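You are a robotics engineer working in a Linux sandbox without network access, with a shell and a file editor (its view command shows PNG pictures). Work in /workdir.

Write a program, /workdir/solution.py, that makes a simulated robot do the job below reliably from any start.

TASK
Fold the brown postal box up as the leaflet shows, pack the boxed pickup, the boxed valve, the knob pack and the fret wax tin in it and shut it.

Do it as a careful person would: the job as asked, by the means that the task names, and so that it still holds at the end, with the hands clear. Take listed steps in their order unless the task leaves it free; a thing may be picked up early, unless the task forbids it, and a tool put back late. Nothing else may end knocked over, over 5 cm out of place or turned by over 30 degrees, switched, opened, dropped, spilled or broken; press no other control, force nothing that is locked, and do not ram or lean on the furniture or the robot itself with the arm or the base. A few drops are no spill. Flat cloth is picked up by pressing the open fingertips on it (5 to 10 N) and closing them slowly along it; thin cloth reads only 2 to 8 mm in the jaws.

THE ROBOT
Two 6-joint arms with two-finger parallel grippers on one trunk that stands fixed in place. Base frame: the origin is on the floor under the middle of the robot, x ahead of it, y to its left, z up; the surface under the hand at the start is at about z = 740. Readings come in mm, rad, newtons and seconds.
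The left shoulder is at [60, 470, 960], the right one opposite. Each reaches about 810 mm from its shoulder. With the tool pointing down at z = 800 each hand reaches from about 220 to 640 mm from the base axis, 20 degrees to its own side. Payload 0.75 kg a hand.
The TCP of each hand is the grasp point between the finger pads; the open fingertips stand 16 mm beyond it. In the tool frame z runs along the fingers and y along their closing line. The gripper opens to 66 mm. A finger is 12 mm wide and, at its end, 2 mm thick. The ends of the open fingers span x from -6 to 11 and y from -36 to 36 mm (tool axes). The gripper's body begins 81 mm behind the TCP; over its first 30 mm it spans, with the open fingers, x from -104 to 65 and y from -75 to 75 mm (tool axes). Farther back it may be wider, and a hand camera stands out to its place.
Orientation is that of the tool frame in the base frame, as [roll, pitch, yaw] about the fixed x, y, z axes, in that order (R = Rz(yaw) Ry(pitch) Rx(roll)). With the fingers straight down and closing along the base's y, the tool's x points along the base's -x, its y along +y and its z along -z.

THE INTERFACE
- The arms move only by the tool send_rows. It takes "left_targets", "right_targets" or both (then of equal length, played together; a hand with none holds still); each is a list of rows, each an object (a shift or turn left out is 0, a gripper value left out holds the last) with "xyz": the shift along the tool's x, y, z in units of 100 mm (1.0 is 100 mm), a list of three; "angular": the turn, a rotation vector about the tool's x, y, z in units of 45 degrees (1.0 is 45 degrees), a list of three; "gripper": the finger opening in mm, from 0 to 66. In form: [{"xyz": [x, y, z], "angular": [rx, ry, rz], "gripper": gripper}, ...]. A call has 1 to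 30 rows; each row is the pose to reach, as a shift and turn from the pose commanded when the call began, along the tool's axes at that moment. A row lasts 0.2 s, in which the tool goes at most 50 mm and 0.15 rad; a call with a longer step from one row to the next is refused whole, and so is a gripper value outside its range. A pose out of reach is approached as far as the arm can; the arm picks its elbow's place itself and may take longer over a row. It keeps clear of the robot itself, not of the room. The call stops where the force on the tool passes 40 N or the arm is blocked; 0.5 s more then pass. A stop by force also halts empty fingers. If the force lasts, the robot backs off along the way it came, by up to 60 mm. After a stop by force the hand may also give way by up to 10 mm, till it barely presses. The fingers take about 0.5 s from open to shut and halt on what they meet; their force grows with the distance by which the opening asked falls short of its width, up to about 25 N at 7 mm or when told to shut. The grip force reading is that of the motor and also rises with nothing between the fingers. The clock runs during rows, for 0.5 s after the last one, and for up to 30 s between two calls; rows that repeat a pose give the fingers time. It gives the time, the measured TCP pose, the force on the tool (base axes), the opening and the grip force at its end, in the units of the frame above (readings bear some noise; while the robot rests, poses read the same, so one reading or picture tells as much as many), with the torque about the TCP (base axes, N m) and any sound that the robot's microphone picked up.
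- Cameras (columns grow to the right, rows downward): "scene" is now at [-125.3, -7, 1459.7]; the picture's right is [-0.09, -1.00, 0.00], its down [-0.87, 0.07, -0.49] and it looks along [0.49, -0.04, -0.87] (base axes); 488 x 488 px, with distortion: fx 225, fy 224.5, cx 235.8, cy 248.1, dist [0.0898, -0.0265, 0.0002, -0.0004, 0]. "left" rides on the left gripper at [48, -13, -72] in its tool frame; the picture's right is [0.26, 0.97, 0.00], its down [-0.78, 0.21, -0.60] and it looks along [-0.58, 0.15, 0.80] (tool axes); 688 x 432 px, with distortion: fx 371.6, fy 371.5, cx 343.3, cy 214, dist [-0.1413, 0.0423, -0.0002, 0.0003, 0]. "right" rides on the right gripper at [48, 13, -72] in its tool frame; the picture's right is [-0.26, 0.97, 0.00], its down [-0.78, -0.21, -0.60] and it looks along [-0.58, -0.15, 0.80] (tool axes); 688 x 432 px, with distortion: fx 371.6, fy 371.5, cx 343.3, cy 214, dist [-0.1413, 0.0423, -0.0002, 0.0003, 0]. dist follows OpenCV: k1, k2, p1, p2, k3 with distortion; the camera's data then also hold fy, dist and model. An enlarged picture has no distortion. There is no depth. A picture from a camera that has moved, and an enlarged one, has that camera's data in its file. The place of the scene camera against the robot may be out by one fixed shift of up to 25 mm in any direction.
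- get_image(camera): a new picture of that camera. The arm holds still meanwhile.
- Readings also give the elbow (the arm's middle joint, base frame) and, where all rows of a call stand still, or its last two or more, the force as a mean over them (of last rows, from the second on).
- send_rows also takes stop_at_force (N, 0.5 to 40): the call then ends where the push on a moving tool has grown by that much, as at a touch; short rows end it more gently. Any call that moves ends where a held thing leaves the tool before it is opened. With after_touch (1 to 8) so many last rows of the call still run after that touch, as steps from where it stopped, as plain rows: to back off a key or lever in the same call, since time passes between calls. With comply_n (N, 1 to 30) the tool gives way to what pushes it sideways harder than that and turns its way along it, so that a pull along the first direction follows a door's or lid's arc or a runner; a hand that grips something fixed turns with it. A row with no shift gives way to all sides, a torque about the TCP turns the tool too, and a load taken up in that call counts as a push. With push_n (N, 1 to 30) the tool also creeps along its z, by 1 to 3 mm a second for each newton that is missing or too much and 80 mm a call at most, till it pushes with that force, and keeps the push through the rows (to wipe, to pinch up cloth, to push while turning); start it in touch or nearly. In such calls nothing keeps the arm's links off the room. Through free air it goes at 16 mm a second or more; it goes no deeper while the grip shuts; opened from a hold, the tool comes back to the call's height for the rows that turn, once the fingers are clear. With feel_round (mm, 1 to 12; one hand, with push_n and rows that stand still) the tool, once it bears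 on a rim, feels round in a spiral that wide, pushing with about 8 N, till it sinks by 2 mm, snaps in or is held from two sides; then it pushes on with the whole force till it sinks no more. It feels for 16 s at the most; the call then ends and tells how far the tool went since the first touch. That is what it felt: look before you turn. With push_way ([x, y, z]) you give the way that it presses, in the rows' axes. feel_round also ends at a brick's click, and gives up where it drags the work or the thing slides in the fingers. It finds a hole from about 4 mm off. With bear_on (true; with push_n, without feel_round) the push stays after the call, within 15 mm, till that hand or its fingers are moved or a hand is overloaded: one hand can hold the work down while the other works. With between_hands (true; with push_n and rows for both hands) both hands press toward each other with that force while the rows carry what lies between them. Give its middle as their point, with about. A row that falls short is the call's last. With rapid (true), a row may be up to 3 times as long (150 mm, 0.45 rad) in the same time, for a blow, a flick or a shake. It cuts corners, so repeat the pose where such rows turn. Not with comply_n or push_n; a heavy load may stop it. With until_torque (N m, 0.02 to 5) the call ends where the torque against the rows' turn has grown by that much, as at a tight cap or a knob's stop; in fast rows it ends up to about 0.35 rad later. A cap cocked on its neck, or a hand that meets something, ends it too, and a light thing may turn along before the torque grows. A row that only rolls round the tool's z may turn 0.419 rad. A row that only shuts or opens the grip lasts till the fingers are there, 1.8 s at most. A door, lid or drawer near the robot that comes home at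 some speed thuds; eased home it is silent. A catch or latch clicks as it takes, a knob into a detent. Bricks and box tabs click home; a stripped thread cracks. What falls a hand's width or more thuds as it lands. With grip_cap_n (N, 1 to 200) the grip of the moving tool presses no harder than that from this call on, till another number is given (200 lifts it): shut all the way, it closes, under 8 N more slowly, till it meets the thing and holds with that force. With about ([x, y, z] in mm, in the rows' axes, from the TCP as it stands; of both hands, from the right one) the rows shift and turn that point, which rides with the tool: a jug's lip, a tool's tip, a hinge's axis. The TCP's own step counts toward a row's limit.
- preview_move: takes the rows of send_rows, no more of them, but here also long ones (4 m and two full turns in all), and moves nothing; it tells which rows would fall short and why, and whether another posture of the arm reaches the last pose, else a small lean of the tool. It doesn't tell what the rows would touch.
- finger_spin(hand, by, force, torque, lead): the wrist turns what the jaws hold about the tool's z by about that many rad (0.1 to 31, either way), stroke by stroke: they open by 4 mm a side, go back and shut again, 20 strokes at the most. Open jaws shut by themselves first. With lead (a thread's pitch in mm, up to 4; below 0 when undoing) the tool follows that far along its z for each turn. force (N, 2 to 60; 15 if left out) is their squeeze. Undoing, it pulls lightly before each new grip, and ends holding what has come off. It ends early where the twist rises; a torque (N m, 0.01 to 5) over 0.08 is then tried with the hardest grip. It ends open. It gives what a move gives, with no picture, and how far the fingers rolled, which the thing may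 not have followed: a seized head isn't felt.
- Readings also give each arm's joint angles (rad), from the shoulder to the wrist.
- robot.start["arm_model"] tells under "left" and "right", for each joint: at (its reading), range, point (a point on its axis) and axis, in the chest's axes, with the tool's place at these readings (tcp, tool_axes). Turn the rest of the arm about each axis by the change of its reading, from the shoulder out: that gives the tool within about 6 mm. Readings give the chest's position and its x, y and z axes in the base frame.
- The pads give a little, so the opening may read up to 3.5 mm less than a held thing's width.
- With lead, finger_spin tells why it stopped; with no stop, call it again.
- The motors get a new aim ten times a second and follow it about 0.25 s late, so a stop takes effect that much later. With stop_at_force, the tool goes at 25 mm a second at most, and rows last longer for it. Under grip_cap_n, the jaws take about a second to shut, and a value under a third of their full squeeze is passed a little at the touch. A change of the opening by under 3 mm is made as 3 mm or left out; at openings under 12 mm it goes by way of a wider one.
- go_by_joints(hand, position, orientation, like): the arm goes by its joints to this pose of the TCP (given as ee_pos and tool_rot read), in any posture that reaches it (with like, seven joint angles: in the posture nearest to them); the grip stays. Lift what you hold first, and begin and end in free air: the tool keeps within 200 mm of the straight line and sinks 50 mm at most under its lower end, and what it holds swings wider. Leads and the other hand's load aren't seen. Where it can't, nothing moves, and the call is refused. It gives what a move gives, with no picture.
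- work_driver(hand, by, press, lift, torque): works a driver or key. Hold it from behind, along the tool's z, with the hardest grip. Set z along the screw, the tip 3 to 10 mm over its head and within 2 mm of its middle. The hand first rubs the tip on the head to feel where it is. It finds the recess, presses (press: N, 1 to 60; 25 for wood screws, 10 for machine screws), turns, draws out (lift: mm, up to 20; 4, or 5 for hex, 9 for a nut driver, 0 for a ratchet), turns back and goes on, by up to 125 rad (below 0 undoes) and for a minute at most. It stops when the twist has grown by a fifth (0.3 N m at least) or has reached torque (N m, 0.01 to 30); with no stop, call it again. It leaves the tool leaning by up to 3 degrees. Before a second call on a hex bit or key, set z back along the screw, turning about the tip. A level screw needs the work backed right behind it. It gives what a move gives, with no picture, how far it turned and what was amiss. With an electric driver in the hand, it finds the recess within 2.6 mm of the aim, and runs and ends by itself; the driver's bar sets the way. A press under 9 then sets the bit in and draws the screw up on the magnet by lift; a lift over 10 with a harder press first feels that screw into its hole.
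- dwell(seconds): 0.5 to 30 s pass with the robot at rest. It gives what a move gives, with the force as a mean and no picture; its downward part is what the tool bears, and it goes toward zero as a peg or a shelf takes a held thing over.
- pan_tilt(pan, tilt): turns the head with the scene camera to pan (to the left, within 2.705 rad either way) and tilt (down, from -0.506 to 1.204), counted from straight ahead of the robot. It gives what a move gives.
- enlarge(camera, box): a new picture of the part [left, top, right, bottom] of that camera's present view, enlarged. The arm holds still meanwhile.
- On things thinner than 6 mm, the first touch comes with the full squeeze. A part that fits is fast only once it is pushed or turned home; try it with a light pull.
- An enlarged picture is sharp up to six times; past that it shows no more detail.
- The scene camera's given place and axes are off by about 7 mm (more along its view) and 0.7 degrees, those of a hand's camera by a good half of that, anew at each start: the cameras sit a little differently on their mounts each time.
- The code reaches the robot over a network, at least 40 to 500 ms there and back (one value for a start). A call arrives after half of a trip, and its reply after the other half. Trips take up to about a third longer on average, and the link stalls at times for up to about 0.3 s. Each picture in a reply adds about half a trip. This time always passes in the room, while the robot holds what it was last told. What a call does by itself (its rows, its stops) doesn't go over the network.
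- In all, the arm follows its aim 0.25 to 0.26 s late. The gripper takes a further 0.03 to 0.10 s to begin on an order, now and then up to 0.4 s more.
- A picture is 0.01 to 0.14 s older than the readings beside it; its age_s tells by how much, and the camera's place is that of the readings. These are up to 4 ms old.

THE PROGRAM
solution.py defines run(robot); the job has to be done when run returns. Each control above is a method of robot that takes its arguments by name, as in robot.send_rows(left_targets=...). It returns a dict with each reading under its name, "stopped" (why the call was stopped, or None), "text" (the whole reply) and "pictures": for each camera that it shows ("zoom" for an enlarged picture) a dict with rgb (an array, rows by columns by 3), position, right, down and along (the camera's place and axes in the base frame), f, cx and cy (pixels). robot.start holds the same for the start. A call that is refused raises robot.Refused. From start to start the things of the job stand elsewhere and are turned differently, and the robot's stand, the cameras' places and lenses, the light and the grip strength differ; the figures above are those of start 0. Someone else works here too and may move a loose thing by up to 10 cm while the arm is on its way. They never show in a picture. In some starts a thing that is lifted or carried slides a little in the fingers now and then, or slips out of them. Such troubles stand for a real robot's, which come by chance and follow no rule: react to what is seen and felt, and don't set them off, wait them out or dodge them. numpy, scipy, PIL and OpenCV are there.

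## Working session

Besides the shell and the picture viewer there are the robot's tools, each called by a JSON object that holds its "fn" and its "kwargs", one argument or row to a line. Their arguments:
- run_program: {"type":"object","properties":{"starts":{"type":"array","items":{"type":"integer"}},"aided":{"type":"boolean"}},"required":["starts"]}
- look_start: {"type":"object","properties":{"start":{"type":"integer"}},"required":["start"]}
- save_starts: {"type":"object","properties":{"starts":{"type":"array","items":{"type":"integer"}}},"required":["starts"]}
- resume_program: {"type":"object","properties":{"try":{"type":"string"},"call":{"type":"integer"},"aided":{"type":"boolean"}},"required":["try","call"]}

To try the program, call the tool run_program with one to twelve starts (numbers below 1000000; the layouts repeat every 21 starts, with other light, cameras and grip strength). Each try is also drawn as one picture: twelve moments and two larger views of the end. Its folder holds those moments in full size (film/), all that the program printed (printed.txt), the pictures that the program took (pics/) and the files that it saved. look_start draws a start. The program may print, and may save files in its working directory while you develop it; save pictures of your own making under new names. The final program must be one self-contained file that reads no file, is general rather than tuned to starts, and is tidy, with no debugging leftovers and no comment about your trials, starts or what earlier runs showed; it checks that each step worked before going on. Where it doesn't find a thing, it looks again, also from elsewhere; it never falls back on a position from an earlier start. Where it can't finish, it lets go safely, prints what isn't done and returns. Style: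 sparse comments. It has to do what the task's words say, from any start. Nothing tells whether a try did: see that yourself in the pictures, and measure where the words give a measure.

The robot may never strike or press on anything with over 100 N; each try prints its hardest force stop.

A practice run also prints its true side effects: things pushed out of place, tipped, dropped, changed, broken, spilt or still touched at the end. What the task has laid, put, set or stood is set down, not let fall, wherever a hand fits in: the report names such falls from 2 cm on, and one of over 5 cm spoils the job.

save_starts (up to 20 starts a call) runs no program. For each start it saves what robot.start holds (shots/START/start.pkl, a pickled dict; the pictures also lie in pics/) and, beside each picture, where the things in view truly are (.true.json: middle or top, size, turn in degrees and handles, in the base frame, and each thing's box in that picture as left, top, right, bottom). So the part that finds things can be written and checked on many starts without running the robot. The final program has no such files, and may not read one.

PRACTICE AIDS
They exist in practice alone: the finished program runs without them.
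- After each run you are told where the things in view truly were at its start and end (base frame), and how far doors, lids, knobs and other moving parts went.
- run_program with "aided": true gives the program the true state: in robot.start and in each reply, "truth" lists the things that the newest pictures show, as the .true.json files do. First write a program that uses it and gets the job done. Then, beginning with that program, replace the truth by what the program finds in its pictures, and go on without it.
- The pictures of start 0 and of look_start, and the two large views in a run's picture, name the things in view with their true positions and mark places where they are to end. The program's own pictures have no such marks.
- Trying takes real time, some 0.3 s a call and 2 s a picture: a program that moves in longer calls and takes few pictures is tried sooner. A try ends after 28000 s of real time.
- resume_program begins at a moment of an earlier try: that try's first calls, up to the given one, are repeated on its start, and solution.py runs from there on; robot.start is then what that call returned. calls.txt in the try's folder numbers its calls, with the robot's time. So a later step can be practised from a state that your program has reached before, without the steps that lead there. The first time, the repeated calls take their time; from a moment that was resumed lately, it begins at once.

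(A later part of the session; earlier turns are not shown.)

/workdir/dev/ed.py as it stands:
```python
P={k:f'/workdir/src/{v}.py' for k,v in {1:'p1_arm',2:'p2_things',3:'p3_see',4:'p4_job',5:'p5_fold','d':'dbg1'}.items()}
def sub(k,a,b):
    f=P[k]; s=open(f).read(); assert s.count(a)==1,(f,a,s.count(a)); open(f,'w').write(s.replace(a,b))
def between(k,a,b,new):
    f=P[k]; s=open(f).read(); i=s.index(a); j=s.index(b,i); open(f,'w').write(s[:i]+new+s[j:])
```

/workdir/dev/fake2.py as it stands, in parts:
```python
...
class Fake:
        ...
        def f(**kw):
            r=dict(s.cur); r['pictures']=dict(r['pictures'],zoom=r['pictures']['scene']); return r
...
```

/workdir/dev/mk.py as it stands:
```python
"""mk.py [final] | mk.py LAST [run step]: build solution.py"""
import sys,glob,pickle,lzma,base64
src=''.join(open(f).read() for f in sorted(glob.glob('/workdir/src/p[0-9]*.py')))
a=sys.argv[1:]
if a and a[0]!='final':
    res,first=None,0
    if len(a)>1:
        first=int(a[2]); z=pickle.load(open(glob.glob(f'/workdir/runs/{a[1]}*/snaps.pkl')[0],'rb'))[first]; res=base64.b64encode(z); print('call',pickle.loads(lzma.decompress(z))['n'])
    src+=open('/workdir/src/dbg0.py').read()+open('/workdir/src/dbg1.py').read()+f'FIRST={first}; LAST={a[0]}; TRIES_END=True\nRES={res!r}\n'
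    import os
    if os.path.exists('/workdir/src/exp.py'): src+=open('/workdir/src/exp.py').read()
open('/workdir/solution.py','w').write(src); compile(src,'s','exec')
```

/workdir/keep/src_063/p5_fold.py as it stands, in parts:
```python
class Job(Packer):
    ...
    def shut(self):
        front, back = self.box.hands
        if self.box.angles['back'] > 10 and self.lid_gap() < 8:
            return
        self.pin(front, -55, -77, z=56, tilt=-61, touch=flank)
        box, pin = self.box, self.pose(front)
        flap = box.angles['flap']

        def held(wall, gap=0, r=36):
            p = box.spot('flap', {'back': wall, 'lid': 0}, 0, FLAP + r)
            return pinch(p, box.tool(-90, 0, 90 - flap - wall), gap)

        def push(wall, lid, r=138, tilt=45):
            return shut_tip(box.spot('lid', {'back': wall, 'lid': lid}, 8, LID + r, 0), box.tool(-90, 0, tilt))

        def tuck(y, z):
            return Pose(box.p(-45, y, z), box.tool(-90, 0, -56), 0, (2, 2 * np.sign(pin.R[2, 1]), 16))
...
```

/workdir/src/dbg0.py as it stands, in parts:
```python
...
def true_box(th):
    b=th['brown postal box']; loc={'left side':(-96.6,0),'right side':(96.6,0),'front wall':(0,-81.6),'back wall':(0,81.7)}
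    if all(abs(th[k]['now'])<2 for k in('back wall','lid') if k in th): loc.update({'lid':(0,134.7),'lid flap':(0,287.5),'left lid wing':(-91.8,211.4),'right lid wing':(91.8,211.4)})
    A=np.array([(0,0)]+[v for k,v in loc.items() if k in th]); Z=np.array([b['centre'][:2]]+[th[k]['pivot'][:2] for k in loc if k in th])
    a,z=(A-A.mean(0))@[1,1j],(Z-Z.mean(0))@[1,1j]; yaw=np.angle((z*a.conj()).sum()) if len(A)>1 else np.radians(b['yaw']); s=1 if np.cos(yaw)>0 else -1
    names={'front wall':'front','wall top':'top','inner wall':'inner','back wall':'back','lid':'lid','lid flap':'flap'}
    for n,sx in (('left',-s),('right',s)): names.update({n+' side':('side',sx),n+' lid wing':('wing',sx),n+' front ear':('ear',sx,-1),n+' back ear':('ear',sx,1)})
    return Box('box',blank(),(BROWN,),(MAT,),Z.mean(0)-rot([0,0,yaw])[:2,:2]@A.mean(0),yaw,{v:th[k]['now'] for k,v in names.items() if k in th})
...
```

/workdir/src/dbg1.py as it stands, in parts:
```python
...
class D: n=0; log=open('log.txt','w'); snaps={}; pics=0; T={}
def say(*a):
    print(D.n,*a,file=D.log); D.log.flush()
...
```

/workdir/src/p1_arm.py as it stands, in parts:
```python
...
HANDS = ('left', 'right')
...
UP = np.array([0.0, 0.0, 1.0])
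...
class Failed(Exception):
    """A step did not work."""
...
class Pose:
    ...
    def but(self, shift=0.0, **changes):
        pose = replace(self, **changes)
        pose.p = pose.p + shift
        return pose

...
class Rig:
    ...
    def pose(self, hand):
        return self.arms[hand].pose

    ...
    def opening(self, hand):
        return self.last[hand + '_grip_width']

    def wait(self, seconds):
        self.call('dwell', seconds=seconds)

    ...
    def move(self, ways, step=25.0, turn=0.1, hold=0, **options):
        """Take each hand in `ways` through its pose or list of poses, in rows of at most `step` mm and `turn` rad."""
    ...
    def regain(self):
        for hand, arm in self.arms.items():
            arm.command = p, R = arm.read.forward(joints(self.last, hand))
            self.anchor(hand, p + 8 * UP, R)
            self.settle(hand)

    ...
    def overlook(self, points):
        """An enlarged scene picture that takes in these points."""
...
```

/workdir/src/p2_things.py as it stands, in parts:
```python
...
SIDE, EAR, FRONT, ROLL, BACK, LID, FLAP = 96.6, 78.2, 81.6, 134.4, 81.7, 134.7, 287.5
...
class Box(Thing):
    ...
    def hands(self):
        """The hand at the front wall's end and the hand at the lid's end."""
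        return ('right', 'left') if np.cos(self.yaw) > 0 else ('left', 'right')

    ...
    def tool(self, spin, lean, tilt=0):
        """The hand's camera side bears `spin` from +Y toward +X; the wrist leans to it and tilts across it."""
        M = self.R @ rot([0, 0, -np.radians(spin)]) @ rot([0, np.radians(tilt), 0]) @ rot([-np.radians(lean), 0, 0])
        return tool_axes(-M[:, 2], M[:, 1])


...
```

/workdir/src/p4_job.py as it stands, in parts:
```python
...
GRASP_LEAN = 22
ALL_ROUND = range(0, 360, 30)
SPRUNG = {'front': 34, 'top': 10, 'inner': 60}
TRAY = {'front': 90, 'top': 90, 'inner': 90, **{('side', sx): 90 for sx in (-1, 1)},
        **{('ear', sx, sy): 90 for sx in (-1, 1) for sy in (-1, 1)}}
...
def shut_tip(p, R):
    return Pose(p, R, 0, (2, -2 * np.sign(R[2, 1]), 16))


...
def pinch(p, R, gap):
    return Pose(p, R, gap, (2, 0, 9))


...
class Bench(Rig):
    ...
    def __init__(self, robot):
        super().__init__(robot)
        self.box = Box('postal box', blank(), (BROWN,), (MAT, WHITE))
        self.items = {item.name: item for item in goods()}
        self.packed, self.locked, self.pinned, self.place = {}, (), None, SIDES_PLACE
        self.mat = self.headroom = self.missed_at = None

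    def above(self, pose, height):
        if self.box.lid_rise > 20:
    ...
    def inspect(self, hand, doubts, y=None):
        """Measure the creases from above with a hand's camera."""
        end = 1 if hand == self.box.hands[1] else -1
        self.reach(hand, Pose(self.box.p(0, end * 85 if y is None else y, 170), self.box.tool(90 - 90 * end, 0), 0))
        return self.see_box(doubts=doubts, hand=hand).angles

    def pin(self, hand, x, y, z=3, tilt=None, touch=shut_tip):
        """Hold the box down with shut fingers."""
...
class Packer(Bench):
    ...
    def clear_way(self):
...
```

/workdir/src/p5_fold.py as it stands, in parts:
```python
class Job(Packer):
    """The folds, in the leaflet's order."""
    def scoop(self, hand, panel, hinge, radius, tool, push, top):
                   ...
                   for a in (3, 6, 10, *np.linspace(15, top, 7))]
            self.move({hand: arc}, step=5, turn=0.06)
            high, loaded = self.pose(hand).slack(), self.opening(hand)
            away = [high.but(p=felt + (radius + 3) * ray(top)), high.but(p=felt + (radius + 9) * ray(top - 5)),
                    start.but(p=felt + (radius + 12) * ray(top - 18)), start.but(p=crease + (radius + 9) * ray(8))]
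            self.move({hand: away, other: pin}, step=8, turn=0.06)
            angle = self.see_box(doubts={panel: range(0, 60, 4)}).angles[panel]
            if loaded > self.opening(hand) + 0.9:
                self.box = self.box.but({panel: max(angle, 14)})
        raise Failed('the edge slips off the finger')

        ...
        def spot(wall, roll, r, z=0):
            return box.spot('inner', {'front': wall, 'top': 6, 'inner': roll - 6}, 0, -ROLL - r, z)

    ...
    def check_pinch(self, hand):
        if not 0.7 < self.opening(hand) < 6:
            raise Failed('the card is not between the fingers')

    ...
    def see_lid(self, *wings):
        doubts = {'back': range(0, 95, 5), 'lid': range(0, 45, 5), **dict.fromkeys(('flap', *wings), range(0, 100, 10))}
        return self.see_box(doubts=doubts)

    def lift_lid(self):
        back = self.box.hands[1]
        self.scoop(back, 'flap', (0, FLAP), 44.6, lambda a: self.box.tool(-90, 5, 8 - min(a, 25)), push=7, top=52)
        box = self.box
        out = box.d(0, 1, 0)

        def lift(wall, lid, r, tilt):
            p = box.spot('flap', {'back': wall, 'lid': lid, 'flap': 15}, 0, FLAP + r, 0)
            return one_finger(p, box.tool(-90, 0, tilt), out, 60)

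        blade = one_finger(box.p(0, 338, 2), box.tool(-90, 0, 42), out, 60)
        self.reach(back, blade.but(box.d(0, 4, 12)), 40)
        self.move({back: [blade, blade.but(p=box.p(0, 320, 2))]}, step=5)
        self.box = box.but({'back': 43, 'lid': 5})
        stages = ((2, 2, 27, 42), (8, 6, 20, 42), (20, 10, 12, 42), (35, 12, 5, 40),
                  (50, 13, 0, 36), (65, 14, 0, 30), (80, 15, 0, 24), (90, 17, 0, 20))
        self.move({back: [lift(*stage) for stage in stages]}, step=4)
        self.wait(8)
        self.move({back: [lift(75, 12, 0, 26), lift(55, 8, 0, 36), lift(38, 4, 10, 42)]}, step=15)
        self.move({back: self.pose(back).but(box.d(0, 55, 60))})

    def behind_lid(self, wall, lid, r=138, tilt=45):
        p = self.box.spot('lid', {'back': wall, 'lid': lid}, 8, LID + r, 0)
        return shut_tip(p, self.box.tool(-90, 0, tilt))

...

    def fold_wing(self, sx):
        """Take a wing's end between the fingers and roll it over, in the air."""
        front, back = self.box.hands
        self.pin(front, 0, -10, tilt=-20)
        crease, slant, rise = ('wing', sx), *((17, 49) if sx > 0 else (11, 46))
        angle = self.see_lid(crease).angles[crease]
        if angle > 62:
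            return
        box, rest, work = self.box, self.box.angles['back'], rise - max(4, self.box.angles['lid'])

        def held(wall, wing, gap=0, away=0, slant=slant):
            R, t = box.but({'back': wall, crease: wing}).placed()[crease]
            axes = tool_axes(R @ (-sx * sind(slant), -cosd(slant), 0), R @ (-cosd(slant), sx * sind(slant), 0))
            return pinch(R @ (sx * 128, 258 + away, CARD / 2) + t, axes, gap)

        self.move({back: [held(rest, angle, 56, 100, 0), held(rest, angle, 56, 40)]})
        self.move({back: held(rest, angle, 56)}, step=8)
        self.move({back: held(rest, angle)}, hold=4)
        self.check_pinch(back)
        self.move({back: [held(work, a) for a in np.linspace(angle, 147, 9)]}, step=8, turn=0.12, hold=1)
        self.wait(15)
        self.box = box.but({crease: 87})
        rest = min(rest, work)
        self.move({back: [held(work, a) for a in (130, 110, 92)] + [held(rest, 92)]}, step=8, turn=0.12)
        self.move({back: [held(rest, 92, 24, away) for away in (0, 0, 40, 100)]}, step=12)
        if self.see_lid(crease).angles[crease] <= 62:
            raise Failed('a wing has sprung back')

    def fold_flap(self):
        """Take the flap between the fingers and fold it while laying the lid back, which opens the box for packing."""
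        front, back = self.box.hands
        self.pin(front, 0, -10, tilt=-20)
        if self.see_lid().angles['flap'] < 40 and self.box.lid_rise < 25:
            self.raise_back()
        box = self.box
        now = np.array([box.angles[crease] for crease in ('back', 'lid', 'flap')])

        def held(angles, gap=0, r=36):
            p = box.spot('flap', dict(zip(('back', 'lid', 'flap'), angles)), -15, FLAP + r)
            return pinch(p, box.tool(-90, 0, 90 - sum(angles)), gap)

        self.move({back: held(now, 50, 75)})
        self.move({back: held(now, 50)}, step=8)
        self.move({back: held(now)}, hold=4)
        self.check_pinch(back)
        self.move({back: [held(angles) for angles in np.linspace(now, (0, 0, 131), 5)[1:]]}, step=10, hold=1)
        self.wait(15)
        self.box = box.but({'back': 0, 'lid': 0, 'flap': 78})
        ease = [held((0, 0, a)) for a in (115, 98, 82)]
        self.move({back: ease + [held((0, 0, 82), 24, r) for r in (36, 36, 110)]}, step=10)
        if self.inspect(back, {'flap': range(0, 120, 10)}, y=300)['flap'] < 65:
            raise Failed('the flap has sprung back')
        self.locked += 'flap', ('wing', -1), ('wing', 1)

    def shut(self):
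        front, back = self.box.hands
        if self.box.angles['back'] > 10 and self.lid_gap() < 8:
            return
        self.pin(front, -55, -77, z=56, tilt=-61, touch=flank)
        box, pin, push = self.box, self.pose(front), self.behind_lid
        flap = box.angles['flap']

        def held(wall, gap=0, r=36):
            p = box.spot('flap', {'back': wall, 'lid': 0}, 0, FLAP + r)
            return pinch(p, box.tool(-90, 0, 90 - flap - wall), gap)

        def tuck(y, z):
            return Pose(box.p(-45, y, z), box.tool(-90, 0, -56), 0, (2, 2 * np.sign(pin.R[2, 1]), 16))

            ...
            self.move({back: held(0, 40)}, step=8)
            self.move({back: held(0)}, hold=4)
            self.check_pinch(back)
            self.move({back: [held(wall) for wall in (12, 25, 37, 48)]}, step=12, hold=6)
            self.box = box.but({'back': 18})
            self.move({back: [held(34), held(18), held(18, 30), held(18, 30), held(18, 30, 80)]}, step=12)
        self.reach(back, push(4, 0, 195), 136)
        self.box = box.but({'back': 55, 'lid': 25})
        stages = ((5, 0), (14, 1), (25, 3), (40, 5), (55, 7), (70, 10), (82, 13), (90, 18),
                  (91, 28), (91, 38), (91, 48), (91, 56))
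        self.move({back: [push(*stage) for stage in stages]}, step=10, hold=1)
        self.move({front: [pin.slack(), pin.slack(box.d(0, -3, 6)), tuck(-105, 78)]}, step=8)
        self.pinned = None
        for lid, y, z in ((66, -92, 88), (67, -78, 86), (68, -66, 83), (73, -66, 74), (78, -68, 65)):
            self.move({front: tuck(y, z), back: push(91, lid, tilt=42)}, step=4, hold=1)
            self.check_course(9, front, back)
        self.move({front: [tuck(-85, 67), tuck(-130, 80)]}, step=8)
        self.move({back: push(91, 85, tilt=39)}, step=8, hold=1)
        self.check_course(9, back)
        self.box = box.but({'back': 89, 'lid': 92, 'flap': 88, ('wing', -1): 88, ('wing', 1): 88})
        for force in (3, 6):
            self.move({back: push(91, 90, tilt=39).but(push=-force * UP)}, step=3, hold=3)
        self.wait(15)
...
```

```bash
cd /workdir/dev; python3 - <<'E'
from ed import *
s=open('/workdir/src/p5_fold.py').read()
a=s.index('    def behind_lid(self'); b=s.index('    def fold_wing(self, sx):')
s=s[:a]+'''    def flap_hold(self, angles, gap=0, r=36):
        p = self.box.spot('flap', dict(zip(LID_CREASES, angles)), -15, FLAP + r)
        return pinch(p, self.box.tool(-90, 0, 90 - sum(angles)), gap)

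    def take_flap(self, goal):
        """Pinch the raised flap and steer it till the lid's three creases have the angles `goal`."""
        back, now = self.box.hands[1], [self.box.angles[crease] for crease in LID_CREASES]
        self.move({back: self.flap_hold(now, 50, 75)})
        self.move({back: self.flap_hold(now, 50)}, step=8)
        self.move({back: self.flap_hold(now)}, hold=4)
        self.check_pinch(back)
        self.move({back: [self.flap_hold(angles) for angles in np.linspace(now, goal, 5)[1:]]}, step=10, hold=1)

    def draw_lid_up(self):
        """Where the lid's own crease has given way, hold the lid taut, so that the wall's crease takes the bend."""
        back, low = self.box.hands[1], (36, 8, 0)
        self.take_flap((96, 0, -22))
        self.move({back: self.pose(back).but(push=3 * UP)}, hold=1)
        self.wait(10)
        self.box = self.box.but({'back': 32, 'lid': 20, 'flap': 0})
        ease = [self.flap_hold(angles) for angles in ((72, 3, -10), (54, 6, -5), low)]
        self.move({back: ease + [self.flap_hold(low, 40, r) for r in (36, 36, 110)]}, step=12)

    def back_is_up(self):
        return self.see_lid().angles['back'] > 20 and self.box.lid_rise > 36

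    def raise_back(self):
        if 'flap' not in self.box.angles:
            self.clear_way()
        elif self.back_is_up():
            return
        self.pin(self.box.hands[0], 0, -10, tilt=-20)
        if self.box.lid_rise > 20:
            self.draw_lid_up()
        else:
            self.lift_lid()
        if not self.back_is_up():
            raise Failed('the back wall has not come up')

'''+s[b:]
a=s.index("        box = self.box\n        now = np.array([box.angles[crease] for crease in ('back', 'lid', 'flap')])"); b=s.index("        if self.inspect(back, {'flap': range(0, 120, 10)}")
s=s[:a]+'''        self.take_flap((0, 0, 131))
        self.wait(15)
        self.box = self.box.but({'back': 0, 'lid': 0, 'flap': 78})
        ease = [self.flap_hold((0, 0, a)) for a in (115, 98, 82)]
        self.move({back: ease + [self.flap_hold((0, 0, 82), 24, r) for r in (36, 36, 110)]}, step=10)
'''+s[b:]
open('/workdir/src/p5_fold.py','w').write(s)
sub(4,"ALL_ROUND = range(0, 360, 30)\n","ALL_ROUND = range(0, 360, 30)\nLID_CREASES = 'back', 'lid', 'flap'\n")
sub(5,"box, pin, push = self.box, self.pose(front), self.behind_lid","box, pin = self.box, self.pose(front)")
sub(5,"""        def tuck(y, z):""","""        def push(wall, lid, r=138, tilt=45):
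            return shut_tip(box.spot('lid', {'back': wall, 'lid': lid}, 8, LID + r, 0), box.tool(-90, 0, tilt))

        def tuck(y, z):""")
sub(5,"""        self.move({back: [lift(*stage) for stage in stages]}, step=4)
""","""        # Lifted slowly, the wall's crease gives way before the lid's does.
        self.move({back: [lift(*stage) for stage in stages]}, step=4)
""")
E
python3 mk.py final;  for b in 5,25,27 31,25,0 34,25,0 37,25,0; do echo == $b; LIDREST=25 BENT=$b python3 fake2.py 3 | grep -E "raised|The box|cannot" | cut -c1-150 | head -2; done
cat > ../src/exp.py <<'E'
_load=load
def load(robot,s):
    j=_load(robot,s); j.last=robot.dwell(seconds=0.5); j.regain(); j.pinned=None
    for h in HANDS: j.arms[h].pose=j.pose(h).but(grip=66 if j.opening(h)>5 else 0)
    j.box=j.box.but({'back':5,'lid':25,'flap':27}); return j
Job.pack=lambda s,n:None
def _att(s,name,step,f=Job.attempt):
    if name.startswith('shut'):
        try: step(); return True
        except Failed as e: print(e); s.probe(); return False
    return f(s,name,step)
Job.attempt=_att
def _w(s,t,f=Rig.wait):
    f(s,t)
    if sys._getframe(1).f_code.co_name=='draw_lid_up': s.probe()
Rig.wait=_w
E
python3 mk.py 18 063_start105 10
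```

```text
== 5,25,27
raised 32 20
The box is folded, packed and shut.
== 31,25,0
raised 31 25
The box is folded, packed and shut.
== 34,25,0
raised 34 25
The box is folded, packed and shut.
== 37,25,0
raised 37 25
The box is folded, packed and shut.
call 334
```

{"fn": "resume_program", "kwargs": {
  "try": "063_start105",
  "call": 366,
  "aided": true
}}

```text
start 105: the program ran to its end; ended at 1253 s after 94 calls; force stops 0; side effects: none; picture: runs/073_start105/film.png
truly, at the start (base frame, mm): brown postal box middle [436.0, -85.0, 741.0], turned 2.0 degrees; boxed pickup middle [492.0, -532.0, 752.0], turned 61.0 degrees; brown postal box inside top [436.0, -83.0, 743.0], turned 2.0 degrees; boxed valve middle [292.0, -380.0, 753.0], turned 47.0 degrees; knob pack middle [282.0, 264.0, 751.0], turned 91.0 degrees; fret wax tin middle [428.0, 317.0, 750.0], turned -113.0 degrees; brown postal box left lid wing middle [316.0, 125.0, 741.0], turned to 0.0 degrees (shut 90.0, open 0.0); brown postal box left back ear middle [309.0, 18.0, 741.0], turned to 0.0 degrees (shut 90.0, open 0.0); brown postal box lid middle [428.0, 126.0, 741.0], turned to 0.0 degrees (shut 90.0, open 0.0); brown postal box back wall middle [432.0, 23.0, 741.0], turned to -0.0 degrees (shut 90.0, open 0.0); brown postal box inner wall middle [443.0, -252.0, 741.0], turned to -0.0 degrees (shut 90.0, open 0.0); brown postal box lid flap middle [424.0, 225.0, 741.0], turned to 0.0 degrees (shut 90.0, open 0.0); brown postal box left side middle [313.0, -90.0, 741.0], turned to 0.0 degrees (shut 90.0, open 0.0); brown postal box wall top middle [442.0, -223.0, 741.0], turned to -0.0 degrees (shut 90.0, open 0.0); brown postal box front wall middle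 [440.0, -193.0, 741.0], turned to -0.0 degrees (shut 90.0, open 0.0); brown postal box right lid wing middle [540.0, 134.0, 741.0], turned to 0.0 degrees (shut 90.0, open 0.0)
truly, at the end (base frame, mm): brown postal box middle [409.0, -26.0, 741.0], turned 1.0 degrees; boxed pickup middle [492.0, -532.0, 752.0], turned 61.0 degrees; brown postal box inside top [409.0, -24.0, 743.0], turned 1.0 degrees; boxed valve middle [292.0, -380.0, 753.0], turned 47.0 degrees; knob pack middle [368.0, 445.0, 751.0], turned 120.0 degrees; fret wax tin middle [519.0, 372.0, 750.0], turned -113.0 degrees; brown postal box lid flap middle [406.0, 258.0, 797.0], turned to 77.6 degrees (shut 90.0, open 0.0); brown postal box left lid wing middle [313.0, 182.0, 780.0], turned to 85.1 degrees (shut 90.0, open 0.0); brown postal box lid middle [407.0, 184.0, 759.0], turned to 10.0 degrees (shut 90.0, open 0.0); brown postal box right lid wing middle [500.0, 184.0, 780.0], turned to 87.0 degrees (shut 90.0, open 0.0); brown postal box wall top middle [410.0, -104.0, 795.0], turned to 89.4 degrees (shut 90.0, open 0.0); brown postal box left front ear middle [343.0, -105.0, 768.0], turned to 89.6 degrees (shut 90.0, open 0.0); brown postal box front wall middle [410.0, -108.0, 768.0], turned to 89.5 degrees (shut 90.0, open 0.0); brown postal box inner wall middle [410.0, -101.0, 768.0], turned to 89.8 degrees (shut 90.0, open 0.0); brown postal box right front ear middle [477.0, -104.0, 768.0], turned to 89.6 degrees (shut 90.0, open 0.0); brown postal box back wall middle [408.0, 82.0, 742.0], turned to 2.0 degrees (shut 90.0, open 0.0)
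truly, parts that move: brown postal box left lid wing turns from 90 (shut) to 0 (open) degrees: 0 at the start, -0.9 to 142.8 on the way, 85.1 at the end; brown postal box left back ear turns from 90 (shut) to 0 (open) degrees: 0 at the start, 0 to 88.4 on the way, 88.2 at the end; brown postal box lid turns from 90 (shut) to 0 (open) degrees: 0 at the start, 0 to 43.1 on the way, 10 at the end; brown postal box back wall turns from 90 (shut) to 0 (open) degrees: -0 at the start, -0 to 70.4 on the way, 2 at the end; brown postal box inner wall turns from 90 (shut) to 0 (open) degrees: -0 at the start, -0 to 89.9 on the way, 89.8 at the end; brown postal box lid flap turns from 90 (shut) to 0 (open) degrees: 0 at the start, -27.7 to 130.9 on the way, 77.6 at the end; brown postal box left side turns from 90 (shut) to 0 (open) degrees: 0 at the start, 0 to 89.8 on the way, 89.6 at the end; brown postal box wall top turns from 90 (shut) to 0 (open) degrees: -0 at the start, -0 to 89.8 on the way, 89.4 at the end
the lid has come up again
GAVE UP at 18 shut the lid
```

```bash
cd /workdir; grep -E "PROBE|see_lid|draw_lid|STOP|FAILED|inspect|lid_gap| m shut" runs/073_start105/log.txt | cut -c1-190
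```

```text
337 SEE see_lid:1380<back_is_up:1428 [403.9 -31.6] 0.0 err[-3.9 -3.4] 0.0 back=7 lid=26 flap=26(24) 
349   m take_flap:1411<draw_lid_up:1420 l [-15. 300. 157.] e[-0.6 -0.4 -2.2] g50.0/50 F[ 7. -3. -3.]
350   m take_flap:1412<draw_lid_up:1420 l [-15. 280. 123.] e[-0.7  1.1  0.1] g50.0/50 F[ 1. -0.  3.]
351   m take_flap:1413<draw_lid_up:1420 l [-15. 280. 123.] e[-1.8  0.1 -1.6] g1.9/0 F[1. 1. 4.]
352   m take_flap:1415<draw_lid_up:1420 l [-15.  70. 241.] e[-1.   2.5 -7.8] g2.2/0 F[-10.  11.  -7.]
353   m draw_lid_up:1421<raise_back:1437 l [-15.  70. 241.] e[-1.3  1.6 -6.6] g2.2/0 F[-5.  5. -5.]
355 PROBE draw_lid_up:1422<raise_back:1437 front=89.5 top=89.7 inner=89.5 back=70.4 flap=-26.9 s-=89.7 e-+=88.4 s+=89.3 e+-=89.6 e++=88.3 [(25.0, 2.2), (20.0, 0.0)]
357 SEE see_lid:1380<back_is_up:1428 [404.4 -30. ] -0.2 err[-4.  -3.2] -0.1 back=28 lid=24 flap=-2(-4) 
358 SEE see_lid:1380<fold_wing:1448 [404.5 -29.9] -0.2 err[-3.9 -3.1] -0.1 back=27 lid=25 flap=-2 w+=1 
366 SEE see_lid:1380<fold_wing:1468 [404.  -29.4] 0.1 err[-4.2 -3. ] -0.0 back=26 lid=24 flap=3(2) w+=87 
367 SEE see_lid:1380<fold_wing:1448 [404.  -29.4] 0.2 err[-4.2 -3. ] 0.0 back=26 lid=24 flap=3 w+=87 w-=-1 
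375 SEE see_lid:1380<fold_wing:1468 [405.3 -30.5] -0.0 err[-3.9 -2.7] -0.0 back=23 lid=25 flap=-2(-4) w+=87 w-=86 
376 SEE see_lid:1380<fold_flap:1475 [405.3 -30.5] -0.0 err[-3.9 -2.7] -0.0 back=23 lid=26 flap=-2 w+=87 w-=86 
383   m reach:774<inspect:843 l [  0. 300. 170.] e[ 0.9 -0.  -0.7] g0.0/0 F[ 0.  0. -4.]
384   m reach:775<inspect:843 l [  0. 300. 170.] e[1.  0.3 0.1] g0.0/0 F[ 2. -1. -4.]
386 SEE inspect:844<fold_flap:1482 [405.2 -30.3] -0.0 err[-4.  -2.7] -0.2 back=0(2) lid=0 flap=78 w+=87 w-=86 
400   m shut:1506<logged:1657 l [  0. 295.  37.] e[-0.2  0.7 -0.6] g40.3/40 F[-3.  2.  3.]
401   m shut:1507<logged:1657 l [  0. 295.  37.] e[-0.5 -3.2 -0.4] g1.9/0 F[-3. -1.  2.]
402   m shut:1509<logged:1657 l [ -0. 198. 184.] e[ 0.2  0.7 -2.1] g1.9/0 F[-7.  8. -2.]
403   m shut:1511<logged:1657 l [ -0. 269. 145.] e[-0.4 -0.7 -1.7] g30.0/30 F[ 1.  0. -5.]
407   m shut:1516<logged:1657 l [  8. -34. 131.] e[ 0.2  0.1 -1.3] g0.0/0 F[-5.  8.  2.]
408   m shut:1517<logged:1657 r [ -45. -105.   78.] e[-0.4  0.2  0.3] g0.0/0 F[ 5.  2. -6.]
409   m shut:1520<logged:1657 r [-45. -92.  88.] e[ 1.6 -0.  -0.3] g0.0/0 F[ 0. -2. -5.] l [  8. -46. 110.] e[ 0.4  0.7 -3.5] g0.0/0 F[-7.  9.  1.]
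410   m shut:1520<logged:1657 r [-45. -78.  86.] e[2.4 0.1 0.7] g0.0/0 F[-4. -3.  3.] l [  8. -47. 107.] e[ 1.8  0.5 -1.8] g0.0/0 F[-3.  4.  3.]
411   m shut:1520<logged:1657 r [-45. -66.  83.] e[1.2 0.6 0.4] g0.0/0 F[-3. -4.  4.] l [  8. -48. 105.] e[ 1.3 -0.7 -0.3] g0.0/0 F[-4.  5.  2.]
412   m shut:1520<logged:1657 r [-45. -66.  74.] e[0.3 1.2 1.1] g0.0/0 F[-4. -2.  4.] l [  8. -51.  94.] e[-0.4 -0.6 -2.3] g0.0/0 F[-7.  8.  3.]
413   m shut:1520<logged:1657 r [-45. -68.  65.] e[3.3 1.  2.3] g0.0/0 F[0. 1. 3.] l [  8. -54.  82.] e[-0.  -0.1 -1.6] g0.0/0 F[-3.  4.  2.]
414   m shut:1522<logged:1657 r [ -45. -130.   80.] e[-1.   0.4 -0.6] g0.0/0 F[ 5.  3. -6.]
415   m shut:1523<logged:1657 l [  8. -57.  66.] e[-1.   0.2 -3.4] g0.0/0 F[-7.  8.  2.]
416   m shut:1527<logged:1657 l [  8. -57.  53.] e[-1.8  1.4 -7.5] g0.0/0 F[-2.  3.  3.]
417   m shut:1527<logged:1657 l [  8. -57.  53.] e[ -2.9   3.2 -14.5] g0.0/0 F[-3.  3.  2.]
419   m shut:1529<logged:1657 l [  8. -43. 114.] e[ 0.8  2.1 -7.3] g0.0/0 F[ 8. -9. -4.]
425 SEE lid_gap:1536<shut:1532 [404.8 -29.3] 0.3 err[-4.2 -3.3] -0.4 back=7(2) lid=91(10) 
425 FAILED the lid has come up again | shut:1533
426 PROBE  front=89.5 top=89.4 inner=89.8 lid=10.0 flap=77.6 w-=85.1 e--=89.6 w+=87.0 e+-=89.6 [(0.1, 65.9), (0.0, 65.9)]
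```

```bash
cd /workdir/dev; cp -r ../src ../keep/src_073; rm ../keep/src_073/exp.py; python3 - <<'E'
from ed import *
sub(5,"""        stages = ((5, 0), (14, 1), (25, 3), (40, 5), (55, 7), (70, 10), (82, 13), (90, 18),
                  (91, 28), (91, 38), (91, 48), (91, 56))
        self.move({back: [push(*stage) for stage in stages]}, step=10, hold=1)
""","""        stages = ((5, 0), (14, 1), (25, 3), (40, 5), (55, 7), (70, 10), (82, 13), (90, 18),
                  (91, 28), (91, 38), (91, 48), (91, 56))
        # A lid that bends early would slip off a finger near its end.
        depths = np.array([0, 0, 8, 25, 45, 58, 64, 64, 52, 36, 16, 0]) * self.lid_is_limp
        self.move({back: [push(*stage, 138 - depth, 45 + depth / 4) for stage, depth in zip(stages, depths)]},
                  step=10, hold=1)
""")
sub(5,"""        self.take_flap((96, 0, -22))
""","""        self.lid_is_limp = True
        self.take_flap((96, 0, -22))
""")
sub(4,"self.mat = self.headroom = self.missed_at = None\n","self.mat = self.headroom = self.missed_at = None\n        self.lid_is_limp = False\n")
E
cat > ../src/exp.py <<'E'
def _att(s,name,step,f=Job.attempt):
    s.lid_is_limp=True
    try: step(); return True
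    except Failed as e: print(e); s.probe(); return False
Job.attempt=_att
def _m(s,ways,f=Rig.move,**k):
    w=list(ways.values())[0]
    if isinstance(w,list) and len(w)==12:
        for i in range(0,12,2):
            f(s,{list(ways)[0]:w[i:i+2]},**k); s.overlook(np.array([s.box.p(x,y,z) for x in(-150,150) for y in(-100,330) for z in (0,200)])); say('ARC',i+2,{k:round(v) for k,v in true_box(D.T).angles.items() if k in LID_CREASES})
    else: f(s,ways,**k)
Rig.move=_m
E
python3 mk.py 18 073_start105 18
```

```text
call 386
```

{"fn": "resume_program", "kwargs": {
  "try": "073_start105",
  "call": 418,
  "aided": true
}}

```text
start 105: the program ran to its end; ended at 1261 s after 51 calls; force stops 0; side effects: none; picture: runs/074_start105/film.png
truly, at the start (base frame, mm): brown postal box middle [436.0, -85.0, 741.0], turned 2.0 degrees; boxed pickup middle [492.0, -532.0, 752.0], turned 61.0 degrees; brown postal box inside top [436.0, -83.0, 743.0], turned 2.0 degrees; boxed valve middle [292.0, -380.0, 753.0], turned 47.0 degrees; knob pack middle [282.0, 264.0, 751.0], turned 91.0 degrees; fret wax tin middle [428.0, 317.0, 750.0], turned -113.0 degrees; brown postal box left lid wing middle [316.0, 125.0, 741.0], turned to 0.0 degrees (shut 90.0, open 0.0); brown postal box left back ear middle [309.0, 18.0, 741.0], turned to 0.0 degrees (shut 90.0, open 0.0); brown postal box lid middle [428.0, 126.0, 741.0], turned to 0.0 degrees (shut 90.0, open 0.0); brown postal box back wall middle [432.0, 23.0, 741.0], turned to -0.0 degrees (shut 90.0, open 0.0); brown postal box inner wall middle [443.0, -252.0, 741.0], turned to -0.0 degrees (shut 90.0, open 0.0); brown postal box lid flap middle [424.0, 225.0, 741.0], turned to 0.0 degrees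 (shut 90.0, open 0.0); brown postal box left side middle [313.0, -90.0, 741.0], turned to 0.0 degrees (shut 90.0, open 0.0); brown postal box wall top middle [442.0, -223.0, 741.0], turned to -0.0 degrees (shut 90.0, open 0.0); brown postal box front wall middle [440.0, -193.0, 741.0], turned to -0.0 degrees (shut 90.0, open 0.0); brown postal box right lid wing middle [540.0, 134.0, 741.0], turned to 0.0 degrees (shut 90.0, open 0.0)
truly, at the end (base frame, mm): brown postal box middle [357.0, -296.0, 741.0], turned -14.0 degrees; boxed pickup middle [492.0, -532.0, 752.0], turned 61.0 degrees; brown postal box inside top [358.0, -295.0, 743.0], turned -14.0 degrees; boxed valve middle [286.0, -404.0, 753.0], turned 40.0 degrees; knob pack middle [368.0, 445.0, 751.0], turned 120.0 degrees; fret wax tin middle [519.0, 372.0, 750.0], turned -113.0 degrees; brown postal box wall top middle [338.0, -372.0, 795.0], turned to 87.9 degrees (shut 90.0, open 0.0); brown postal box front wall middle [337.0, -376.0, 768.0], turned to 89.5 degrees (shut 90.0, open 0.0); brown postal box inner wall middle [339.0, -369.0, 769.0], turned to 91.3 degrees (shut 90.0, open 0.0); brown postal box right front ear middle [404.0, -389.0, 768.0], turned to 89.6 degrees (shut 90.0, open 0.0); brown postal box right side middle [451.0, -320.0, 768.0], turned to 89.2 degrees (shut 90.0, open 0.0); brown postal box left side middle [263.0, -273.0, 768.0], turned to 89.1 degrees (shut 90.0, open 0.0); brown postal box right back ear middle [442.0, -236.0, 768.0], turned to 87.0 degrees (shut 90.0, open 0.0); brown postal box left back ear middle [311.0, -203.0, 768.0], turned to 87.5 degrees (shut 90.0, open 0.0); brown postal box back wall middle [383.0, -193.0, 750.0], turned to 19.0 degrees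 (shut 90.0, open 0.0); brown postal box right lid wing middle [493.0, -141.0, 823.0], turned to 87.0 degrees (shut 90.0, open 0.0)
truly, parts that move: brown postal box left lid wing turns from 90 (shut) to 0 (open) degrees: 0 at the start, -0.9 to 142.8 on the way, 81.6 at the end; brown postal box left back ear turns from 90 (shut) to 0 (open) degrees: 0 at the start, 0 to 88.3 on the way, 87.5 at the end; brown postal box lid turns from 90 (shut) to 0 (open) degrees: 0 at the start, 0 to 61.5 on the way, 17.4 at the end; brown postal box back wall turns from 90 (shut) to 0 (open) degrees: -0 at the start, -0 to 70.4 on the way, 19 at the end; brown postal box inner wall turns from 90 (shut) to 0 (open) degrees: -0 at the start, -0 to 91.3 on the way, 91.3 at the end; brown postal box lid flap turns from 90 (shut) to 0 (open) degrees: 0 at the start, -27.7 to 130.9 on the way, 78 at the end; brown postal box left side turns from 90 (shut) to 0 (open) degrees: 0 at the start, 0 to 89.8 on the way, 89.1 at the end; brown postal box wall top turns from 90 (shut) to 0 (open) degrees: -0 at the start, -0 to 89.8 on the way, 87.9 at the end
the box is not seen well
GAVE UP at 18 shut the lid
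```

```bash
cd /workdir; grep -nE "enlarge|get_image" runs/073_start105/calls.txt | tail -14 | tr '\n' ';'; echo; grep -E "ARC|PROBE|STOP|FAILED|lid_gap|SEE" runs/074_start105/log.txt | cut -c1-190
```

```text
390:390 1002.0 s enlarge;391:391 1002.9 s enlarge;399:399 1040.0 s enlarge;400:400 1041.2 s enlarge;408:408 1081.0 s enlarge;409:409 1082.1 s enlarge;418:418 1123.4 s enlarge;419:419 1124.2 s get_image;424:424 1136.0 s enlarge;427:427 1141.3 s enlarge;430:430 1145.9 s enlarge;458:458 1250.7 s enlarge;459:459 1251.6 s enlarge;460:460 1252.4 s enlarge;
391 SEE square_up:878<pin:854 [404.9 -30.9] 0.0 err[-4.1 -3.2] 0.0 back=0(2) lid=0(6) 
394 SEE pin:858<shut:1492 [404.8 -31. ] 0.1 err[-4.1 -3.3] -0.0 back=0(2) lid=0(6) 
397 SEE pin:861<shut:1492 [404.9 -30.5] -0.0 err[-4.  -2.7] -0.1 back=0(2) lid=0(6) 
407 ARC 2 {'lid': 15, 'flap': 69}
409 ARC 4 {'back': 24, 'lid': 32, 'flap': 69}
411 ARC 6 {'back': 45, 'lid': 50, 'flap': 69}
413 ARC 8 {'back': 56, 'lid': 61, 'flap': 69}
415 ARC 10 {'back': 59, 'lid': 60, 'flap': 69}
417 ARC 12 {'back': 60, 'lid': 59, 'flap': 69}
435 FAILED the box is not seen well | shut:1537 lid_gap:1541 see_box:832
436 PROBE  top=87.9 inner=91.3 back=19.0 lid=17.4 s-=89.1 w-=81.6 s+=89.2 w+=87.0 e+-=89.6 e++=87.0 [(0.1, 65.9), (0.2, 65.9)]
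```

```bash
cd /workdir; ls keep keep/src_073 src; for f in keep/src_073/p*.py; do b=$(basename $f); echo == $b; diff $f src/$b | head -60; done
```

```text
keep:
aid.py
core.py
dbg_055.py
f0.py
f1.py
f2.py
f3.py
f4.py
final_060.py
final_061.py
geo.py
src_063
src_073
src_ctx8a

keep/src_073:
dbg0.py
dbg1.py
p1_arm.py
p2_things.py
p3_see.py
p4_job.py
p5_fold.py

src:
dbg0.py
dbg1.py
exp.py
p1_arm.py
p2_things.py
p3_see.py
p4_job.py
p5_fold.py
== p1_arm.py
== p2_things.py
== p3_see.py
== p4_job.py
71a72
>         self.lid_is_limp = False
== p5_fold.py
265a266
>         self.lid_is_limp = True
362c363,366
<         self.move({back: [push(*stage) for stage in stages]}, step=10, hold=1)
---
>         # A lid that bends early would slip off a finger near its end.
>         depths = np.array([0, 0, 8, 25, 45, 58, 64, 64, 52, 36, 16, 0]) * self.lid_is_limp
>         self.move({back: [push(*stage, 138 - depth, 45 + depth / 4) for stage, depth in zip(stages, depths)]},
>                   step=10, hold=1)
```

```bash
cd /workdir; rm -f src/exp.py; cp keep/src_073/p*.py src/; cd dev; python3 mk.py final; wc ../solution.py; awk 'length>120' ../solution.py | wc -l; python3 -m pyflakes ../solution.py 2>&1 | head; timeout 500 python3 fake2.py 3 | grep -vE "\|" | tail -15; cp ../solution.py ../keep/final_075.py
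```

```text
 1574  9207 76745 ../solution.py
0
python3.13: No module named pyflakes
carry knob pack [398. 324.] [372. 440.] 0.5 None
carry fret wax tin [514. 255.] [578. 310.] 0.4 None
carry boxed pickup [ 532. -537.] [463. -18.] 2.3 None
carry boxed valve [ 689. -369.] [419.   -7.5] 3.1 None
carry knob pack [372. 440.] [370.   7.] 1.3 None
carry fret wax tin [578. 310.] [371. -56.] 0.7 None
The box is folded, packed and shut.
calls 333 rows 2917
```

```bash
cd /workdir; diff keep/final_061.py solution.py
```

```text
183c183
<         self.scene, self.scene_errors = None, np.zeros(6)
---
>         self.scene, self.scene_errors, self.astray = None, np.zeros(6), set()
211,213c211,218
<         self.call('go_by_joints', hand=hand, position=p.tolist(), like=list(self.last[hand + '_joint angles']),
<                   orientation=Rotation.from_matrix(R).as_euler('xyz').tolist())
<         self.arms[hand].command = p, R
---
>         try:
>             self.call('go_by_joints', hand=hand, position=p.tolist(), like=list(self.last[hand + '_joint angles']),
>                       orientation=Rotation.from_matrix(R).as_euler('xyz').tolist())
>         except Failed:
>             self.astray.add(hand)
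>         else:
>             self.astray.discard(hand)
>             self.arms[hand].command = p, R
267a273,275
>         for hand in ways:
>             if hand in self.astray and self.pose(hand).p[2] > TABLE + 90:
>                 self.anchor(hand, *self.arms[hand].command)
271c279
<             p, R = arm.read.forward(joints(self.last, hand))
---
>             arm.command = p, R = arm.read.forward(joints(self.last, hand))
416a425,428
>     @property
>     def lid_rise(self):
>         return self.angles.get('back', 0) + self.angles.get('lid', 0)
> 
681a694
> LID_CREASES = 'back', 'lid', 'flap'
737c750
<         if self.box.angles.get('back', 0) > 20:
---
>         if self.box.lid_rise > 20:
789c802
<     def withdraw(self):
---
>     def withdraw(self, hand):
791,797c804,809
<         for hand in HANDS:
<             pose = self.pose(hand).slack()
<             if pose.p[2] < TABLE + 230:
<                 loose = pose.but(grip=min(66, self.opening(hand) + 40) if self.opening(hand) > 0.7 else 0)
<                 away = loose.but(-50 * pose.R[:, 2])
<                 self.move({hand: [pose, loose, loose, loose, away, self.above(away, 130)]}, step=15, grip_cap_n=200)
<         self.pinned = None
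---
>         pose, self.pinned = self.pose(hand).slack(), None
>         if not self.is_aside(hand):
>             loose = pose.but(grip=min(66, self.opening(hand) + 40) if self.opening(hand) > 0.7 else 0)
>             self.move({hand: [pose, loose]}, hold=2, grip_cap_n=200)
>             away = loose.but(-50 * pose.R[:, 2]) if pose.p[2] < TABLE + 230 else loose
>             self.move({hand: [away, self.above(away, 130)]}, step=15)
905c917,918
<                 if not 5 < self.misplacement() < 45:
---
>                 slid = [self.box.local(self.pose(hand).p) - before.local(pose.p) for hand, pose in holds.items()]
>                 if np.abs(slid).max() > 20 or self.misplacement() < 5:
1214c1227
<         doubts = {('side', sx): range(72, 92, 4), crease: range(-30, 100, 10)}
---
>         doubts = {('side', sx): range(72, 92, 4), crease: range(-40, 100, 10)}
1217c1230
<         angle = self.inspect(hand, doubts)[crease] if self.box.angles[crease] > 0 else 0
---
>         angle = (self.inspect(hand, doubts) if self.box.angles[crease] > 0 else self.box.angles)[crease]
1227,1229c1240,1242
<                 way = [touch(-25, 42, 16, 52, 1, 6)] + [touch(a, 42, 16, 48, 1) for a in (-10, 5, 20, 40, 60, 80, 100)]
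<                 self.reach(hand, way[0], 70)
<                 self.move({hand: way}, step=7, hold=1)
---
>                 way = [touch(a, 42, 16, 48, 1) for a in (-10, 5, 20, 40, 60, 80, 100) if a > angle]
>                 self.reach(hand, touch(angle - 15, 46, 16, 66, 1, 20), 70)
>                 self.move({hand: [touch(angle, 42, 16, 52, 1, 4)] + way}, step=7, hold=1)
1366,1367c1379,1380
<         doubts = {'back': range(0, 95, 5), 'lid': range(0, 30, 5), **dict.fromkeys(('flap', *wings), range(0, 100, 10))}
<         return self.see_box(doubts=doubts).angles
---
>         doubts = {'back': range(0, 95, 5), 'lid': range(0, 45, 5), **dict.fromkeys(('flap', *wings), range(0, 100, 10))}
>         return self.see_box(doubts=doubts)
1369,1375c1382,1383
<     def raise_back(self):
<         front, back = self.box.hands
<         if 'flap' not in self.box.angles:
<             self.clear_way()
<         elif self.see_lid()['back'] > 25:
<             return
<         self.pin(front, 0, -10, tilt=-20)
---
>     def lift_lid(self):
>         back = self.box.hands[1]
1390c1398,1399
<         self.move({back: [lift(*stage) for stage in stages]}, step=10)
---
>         # Lifted slowly, the wall's crease gives way before the lid's does.
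>         self.move({back: [lift(*stage) for stage in stages]}, step=4)
1394c1403,1440
<         if self.see_lid()['back'] < 25:
---
> 
>     def flap_hold(self, angles, gap=0, r=36):
>         p = self.box.spot('flap', dict(zip(LID_CREASES, angles)), -15, FLAP + r)
>         return pinch(p, self.box.tool(-90, 0, 90 - sum(angles)), gap)
> 
>     def take_flap(self, goal):
>         """Pinch the raised flap and steer it till the lid's three creases have the angles `goal`."""
>         back, now = self.box.hands[1], [self.box.angles[crease] for crease in LID_CREASES]
>         self.move({back: self.flap_hold(now, 50, 75)})
>         self.move({back: self.flap_hold(now, 50)}, step=8)
>         self.move({back: self.flap_hold(now)}, hold=4)
>         self.check_pinch(back)
>         self.move({back: [self.flap_hold(angles) for angles in np.linspace(now, goal, 5)[1:]]}, step=10, hold=1)
> 
>     def draw_lid_up(self):
>         """Where the lid's own crease has given way, hold the lid taut, so that the wall's crease takes the bend."""
>         back, low = self.box.hands[1], (36, 8, 0)
>         self.take_flap((96, 0, -22))
>         self.move({back: self.pose(back).but(push=3 * UP)}, hold=1)
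>         self.wait(10)
>         self.box = self.box.but({'back': 32, 'lid': 20, 'flap': 0})
>         ease = [self.flap_hold(angles) for angles in ((72, 3, -10), (54, 6, -5), low)]
>         self.move({back: ease + [self.flap_hold(low, 40, r) for r in (36, 36, 110)]}, step=12)
> 
>     def back_is_up(self):
>         return self.see_lid().angles['back'] > 20 and self.box.lid_rise > 36
> 
>     def raise_back(self):
>         if 'flap' not in self.box.angles:
>             self.clear_way()
>         elif self.back_is_up():
>             return
>         self.pin(self.box.hands[0], 0, -10, tilt=-20)
>         if self.box.lid_rise > 20:
>             self.draw_lid_up()
>         else:
>             self.lift_lid()
>         if not self.back_is_up():
1401,1402c1447,1448
<         crease, slant, work = ('wing', sx), *((17, 45) if sx > 0 else (11, 42))
<         angle = self.see_lid(crease)[crease]
---
>         crease, slant, rise = ('wing', sx), *((17, 49) if sx > 0 else (11, 46))
>         angle = self.see_lid(crease).angles[crease]
1405c1451
<         box, rest = self.box, self.box.angles['back']
---
>         box, rest, work = self.box, self.box.angles['back'], rise - max(4, self.box.angles['lid'])
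1418a1465
>         rest = min(rest, work)
1421c1468
<         if self.see_lid(crease)[crease] <= 62:
---
>         if self.see_lid(crease).angles[crease] <= 62:
1428c1475
<         if self.see_lid()['flap'] < 40:
---
>         if self.see_lid().angles['flap'] < 40 and self.box.lid_rise < 25:
1430,1441c1477
<         box = self.box
<         now = np.array([box.angles[crease] for crease in ('back', 'lid', 'flap')])
< 
<         def held(angles, gap=0, r=36):
<             p = box.spot('flap', dict(zip(('back', 'lid', 'flap'), angles)), -15, FLAP + r)
<             return pinch(p, box.tool(-90, 0, 90 - sum(angles)), gap)
< 
<         self.move({back: held(now, 50, 75)})
<         self.move({back: held(now, 50)}, step=8)
<         self.move({back: held(now)}, hold=4)
<         self.check_pinch(back)
<         self.move({back: [held(angles) for angles in np.linspace(now, (0, 0, 131), 5)[1:]]}, step=10, hold=1)
---
>         self.take_flap((0, 0, 131))
1443,1445c1479,1481
<         self.box = box.but({'back': 0, 'lid': 0, 'flap': 78})
<         ease = [held((0, 0, a)) for a in (115, 98, 82)]
<         self.move({back: ease + [held((0, 0, 82), 24, r) for r in (36, 36, 110)]}, step=10)
---
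>         self.box = self.box.but({'back': 0, 'lid': 0, 'flap': 78})
>         ease = [self.flap_hold((0, 0, a)) for a in (115, 98, 82)]
>         self.move({back: ease + [self.flap_hold((0, 0, 82), 24, r) for r in (36, 36, 110)]}, step=10)
1500,1501c1536
<         angles = self.see_box(doubts={'lid': range(0, 100, 5), 'back': range(0, 95, 5)}).angles
<         return 180 - angles['back'] - angles['lid']
---
>         return 180 - self.see_box(doubts={'lid': range(0, 100, 5), 'back': range(0, 95, 5)}).lid_rise
1524,1527c1559,1563
<             try:
<                 self.withdraw()
<             except Failed as trouble:
<                 print(f'drawing back: {trouble}')
---
>             for hand in HANDS:
>                 try:
>                     self.withdraw(hand)
>                 except Failed as trouble:
>                     print(f'drawing back: {trouble}')
```

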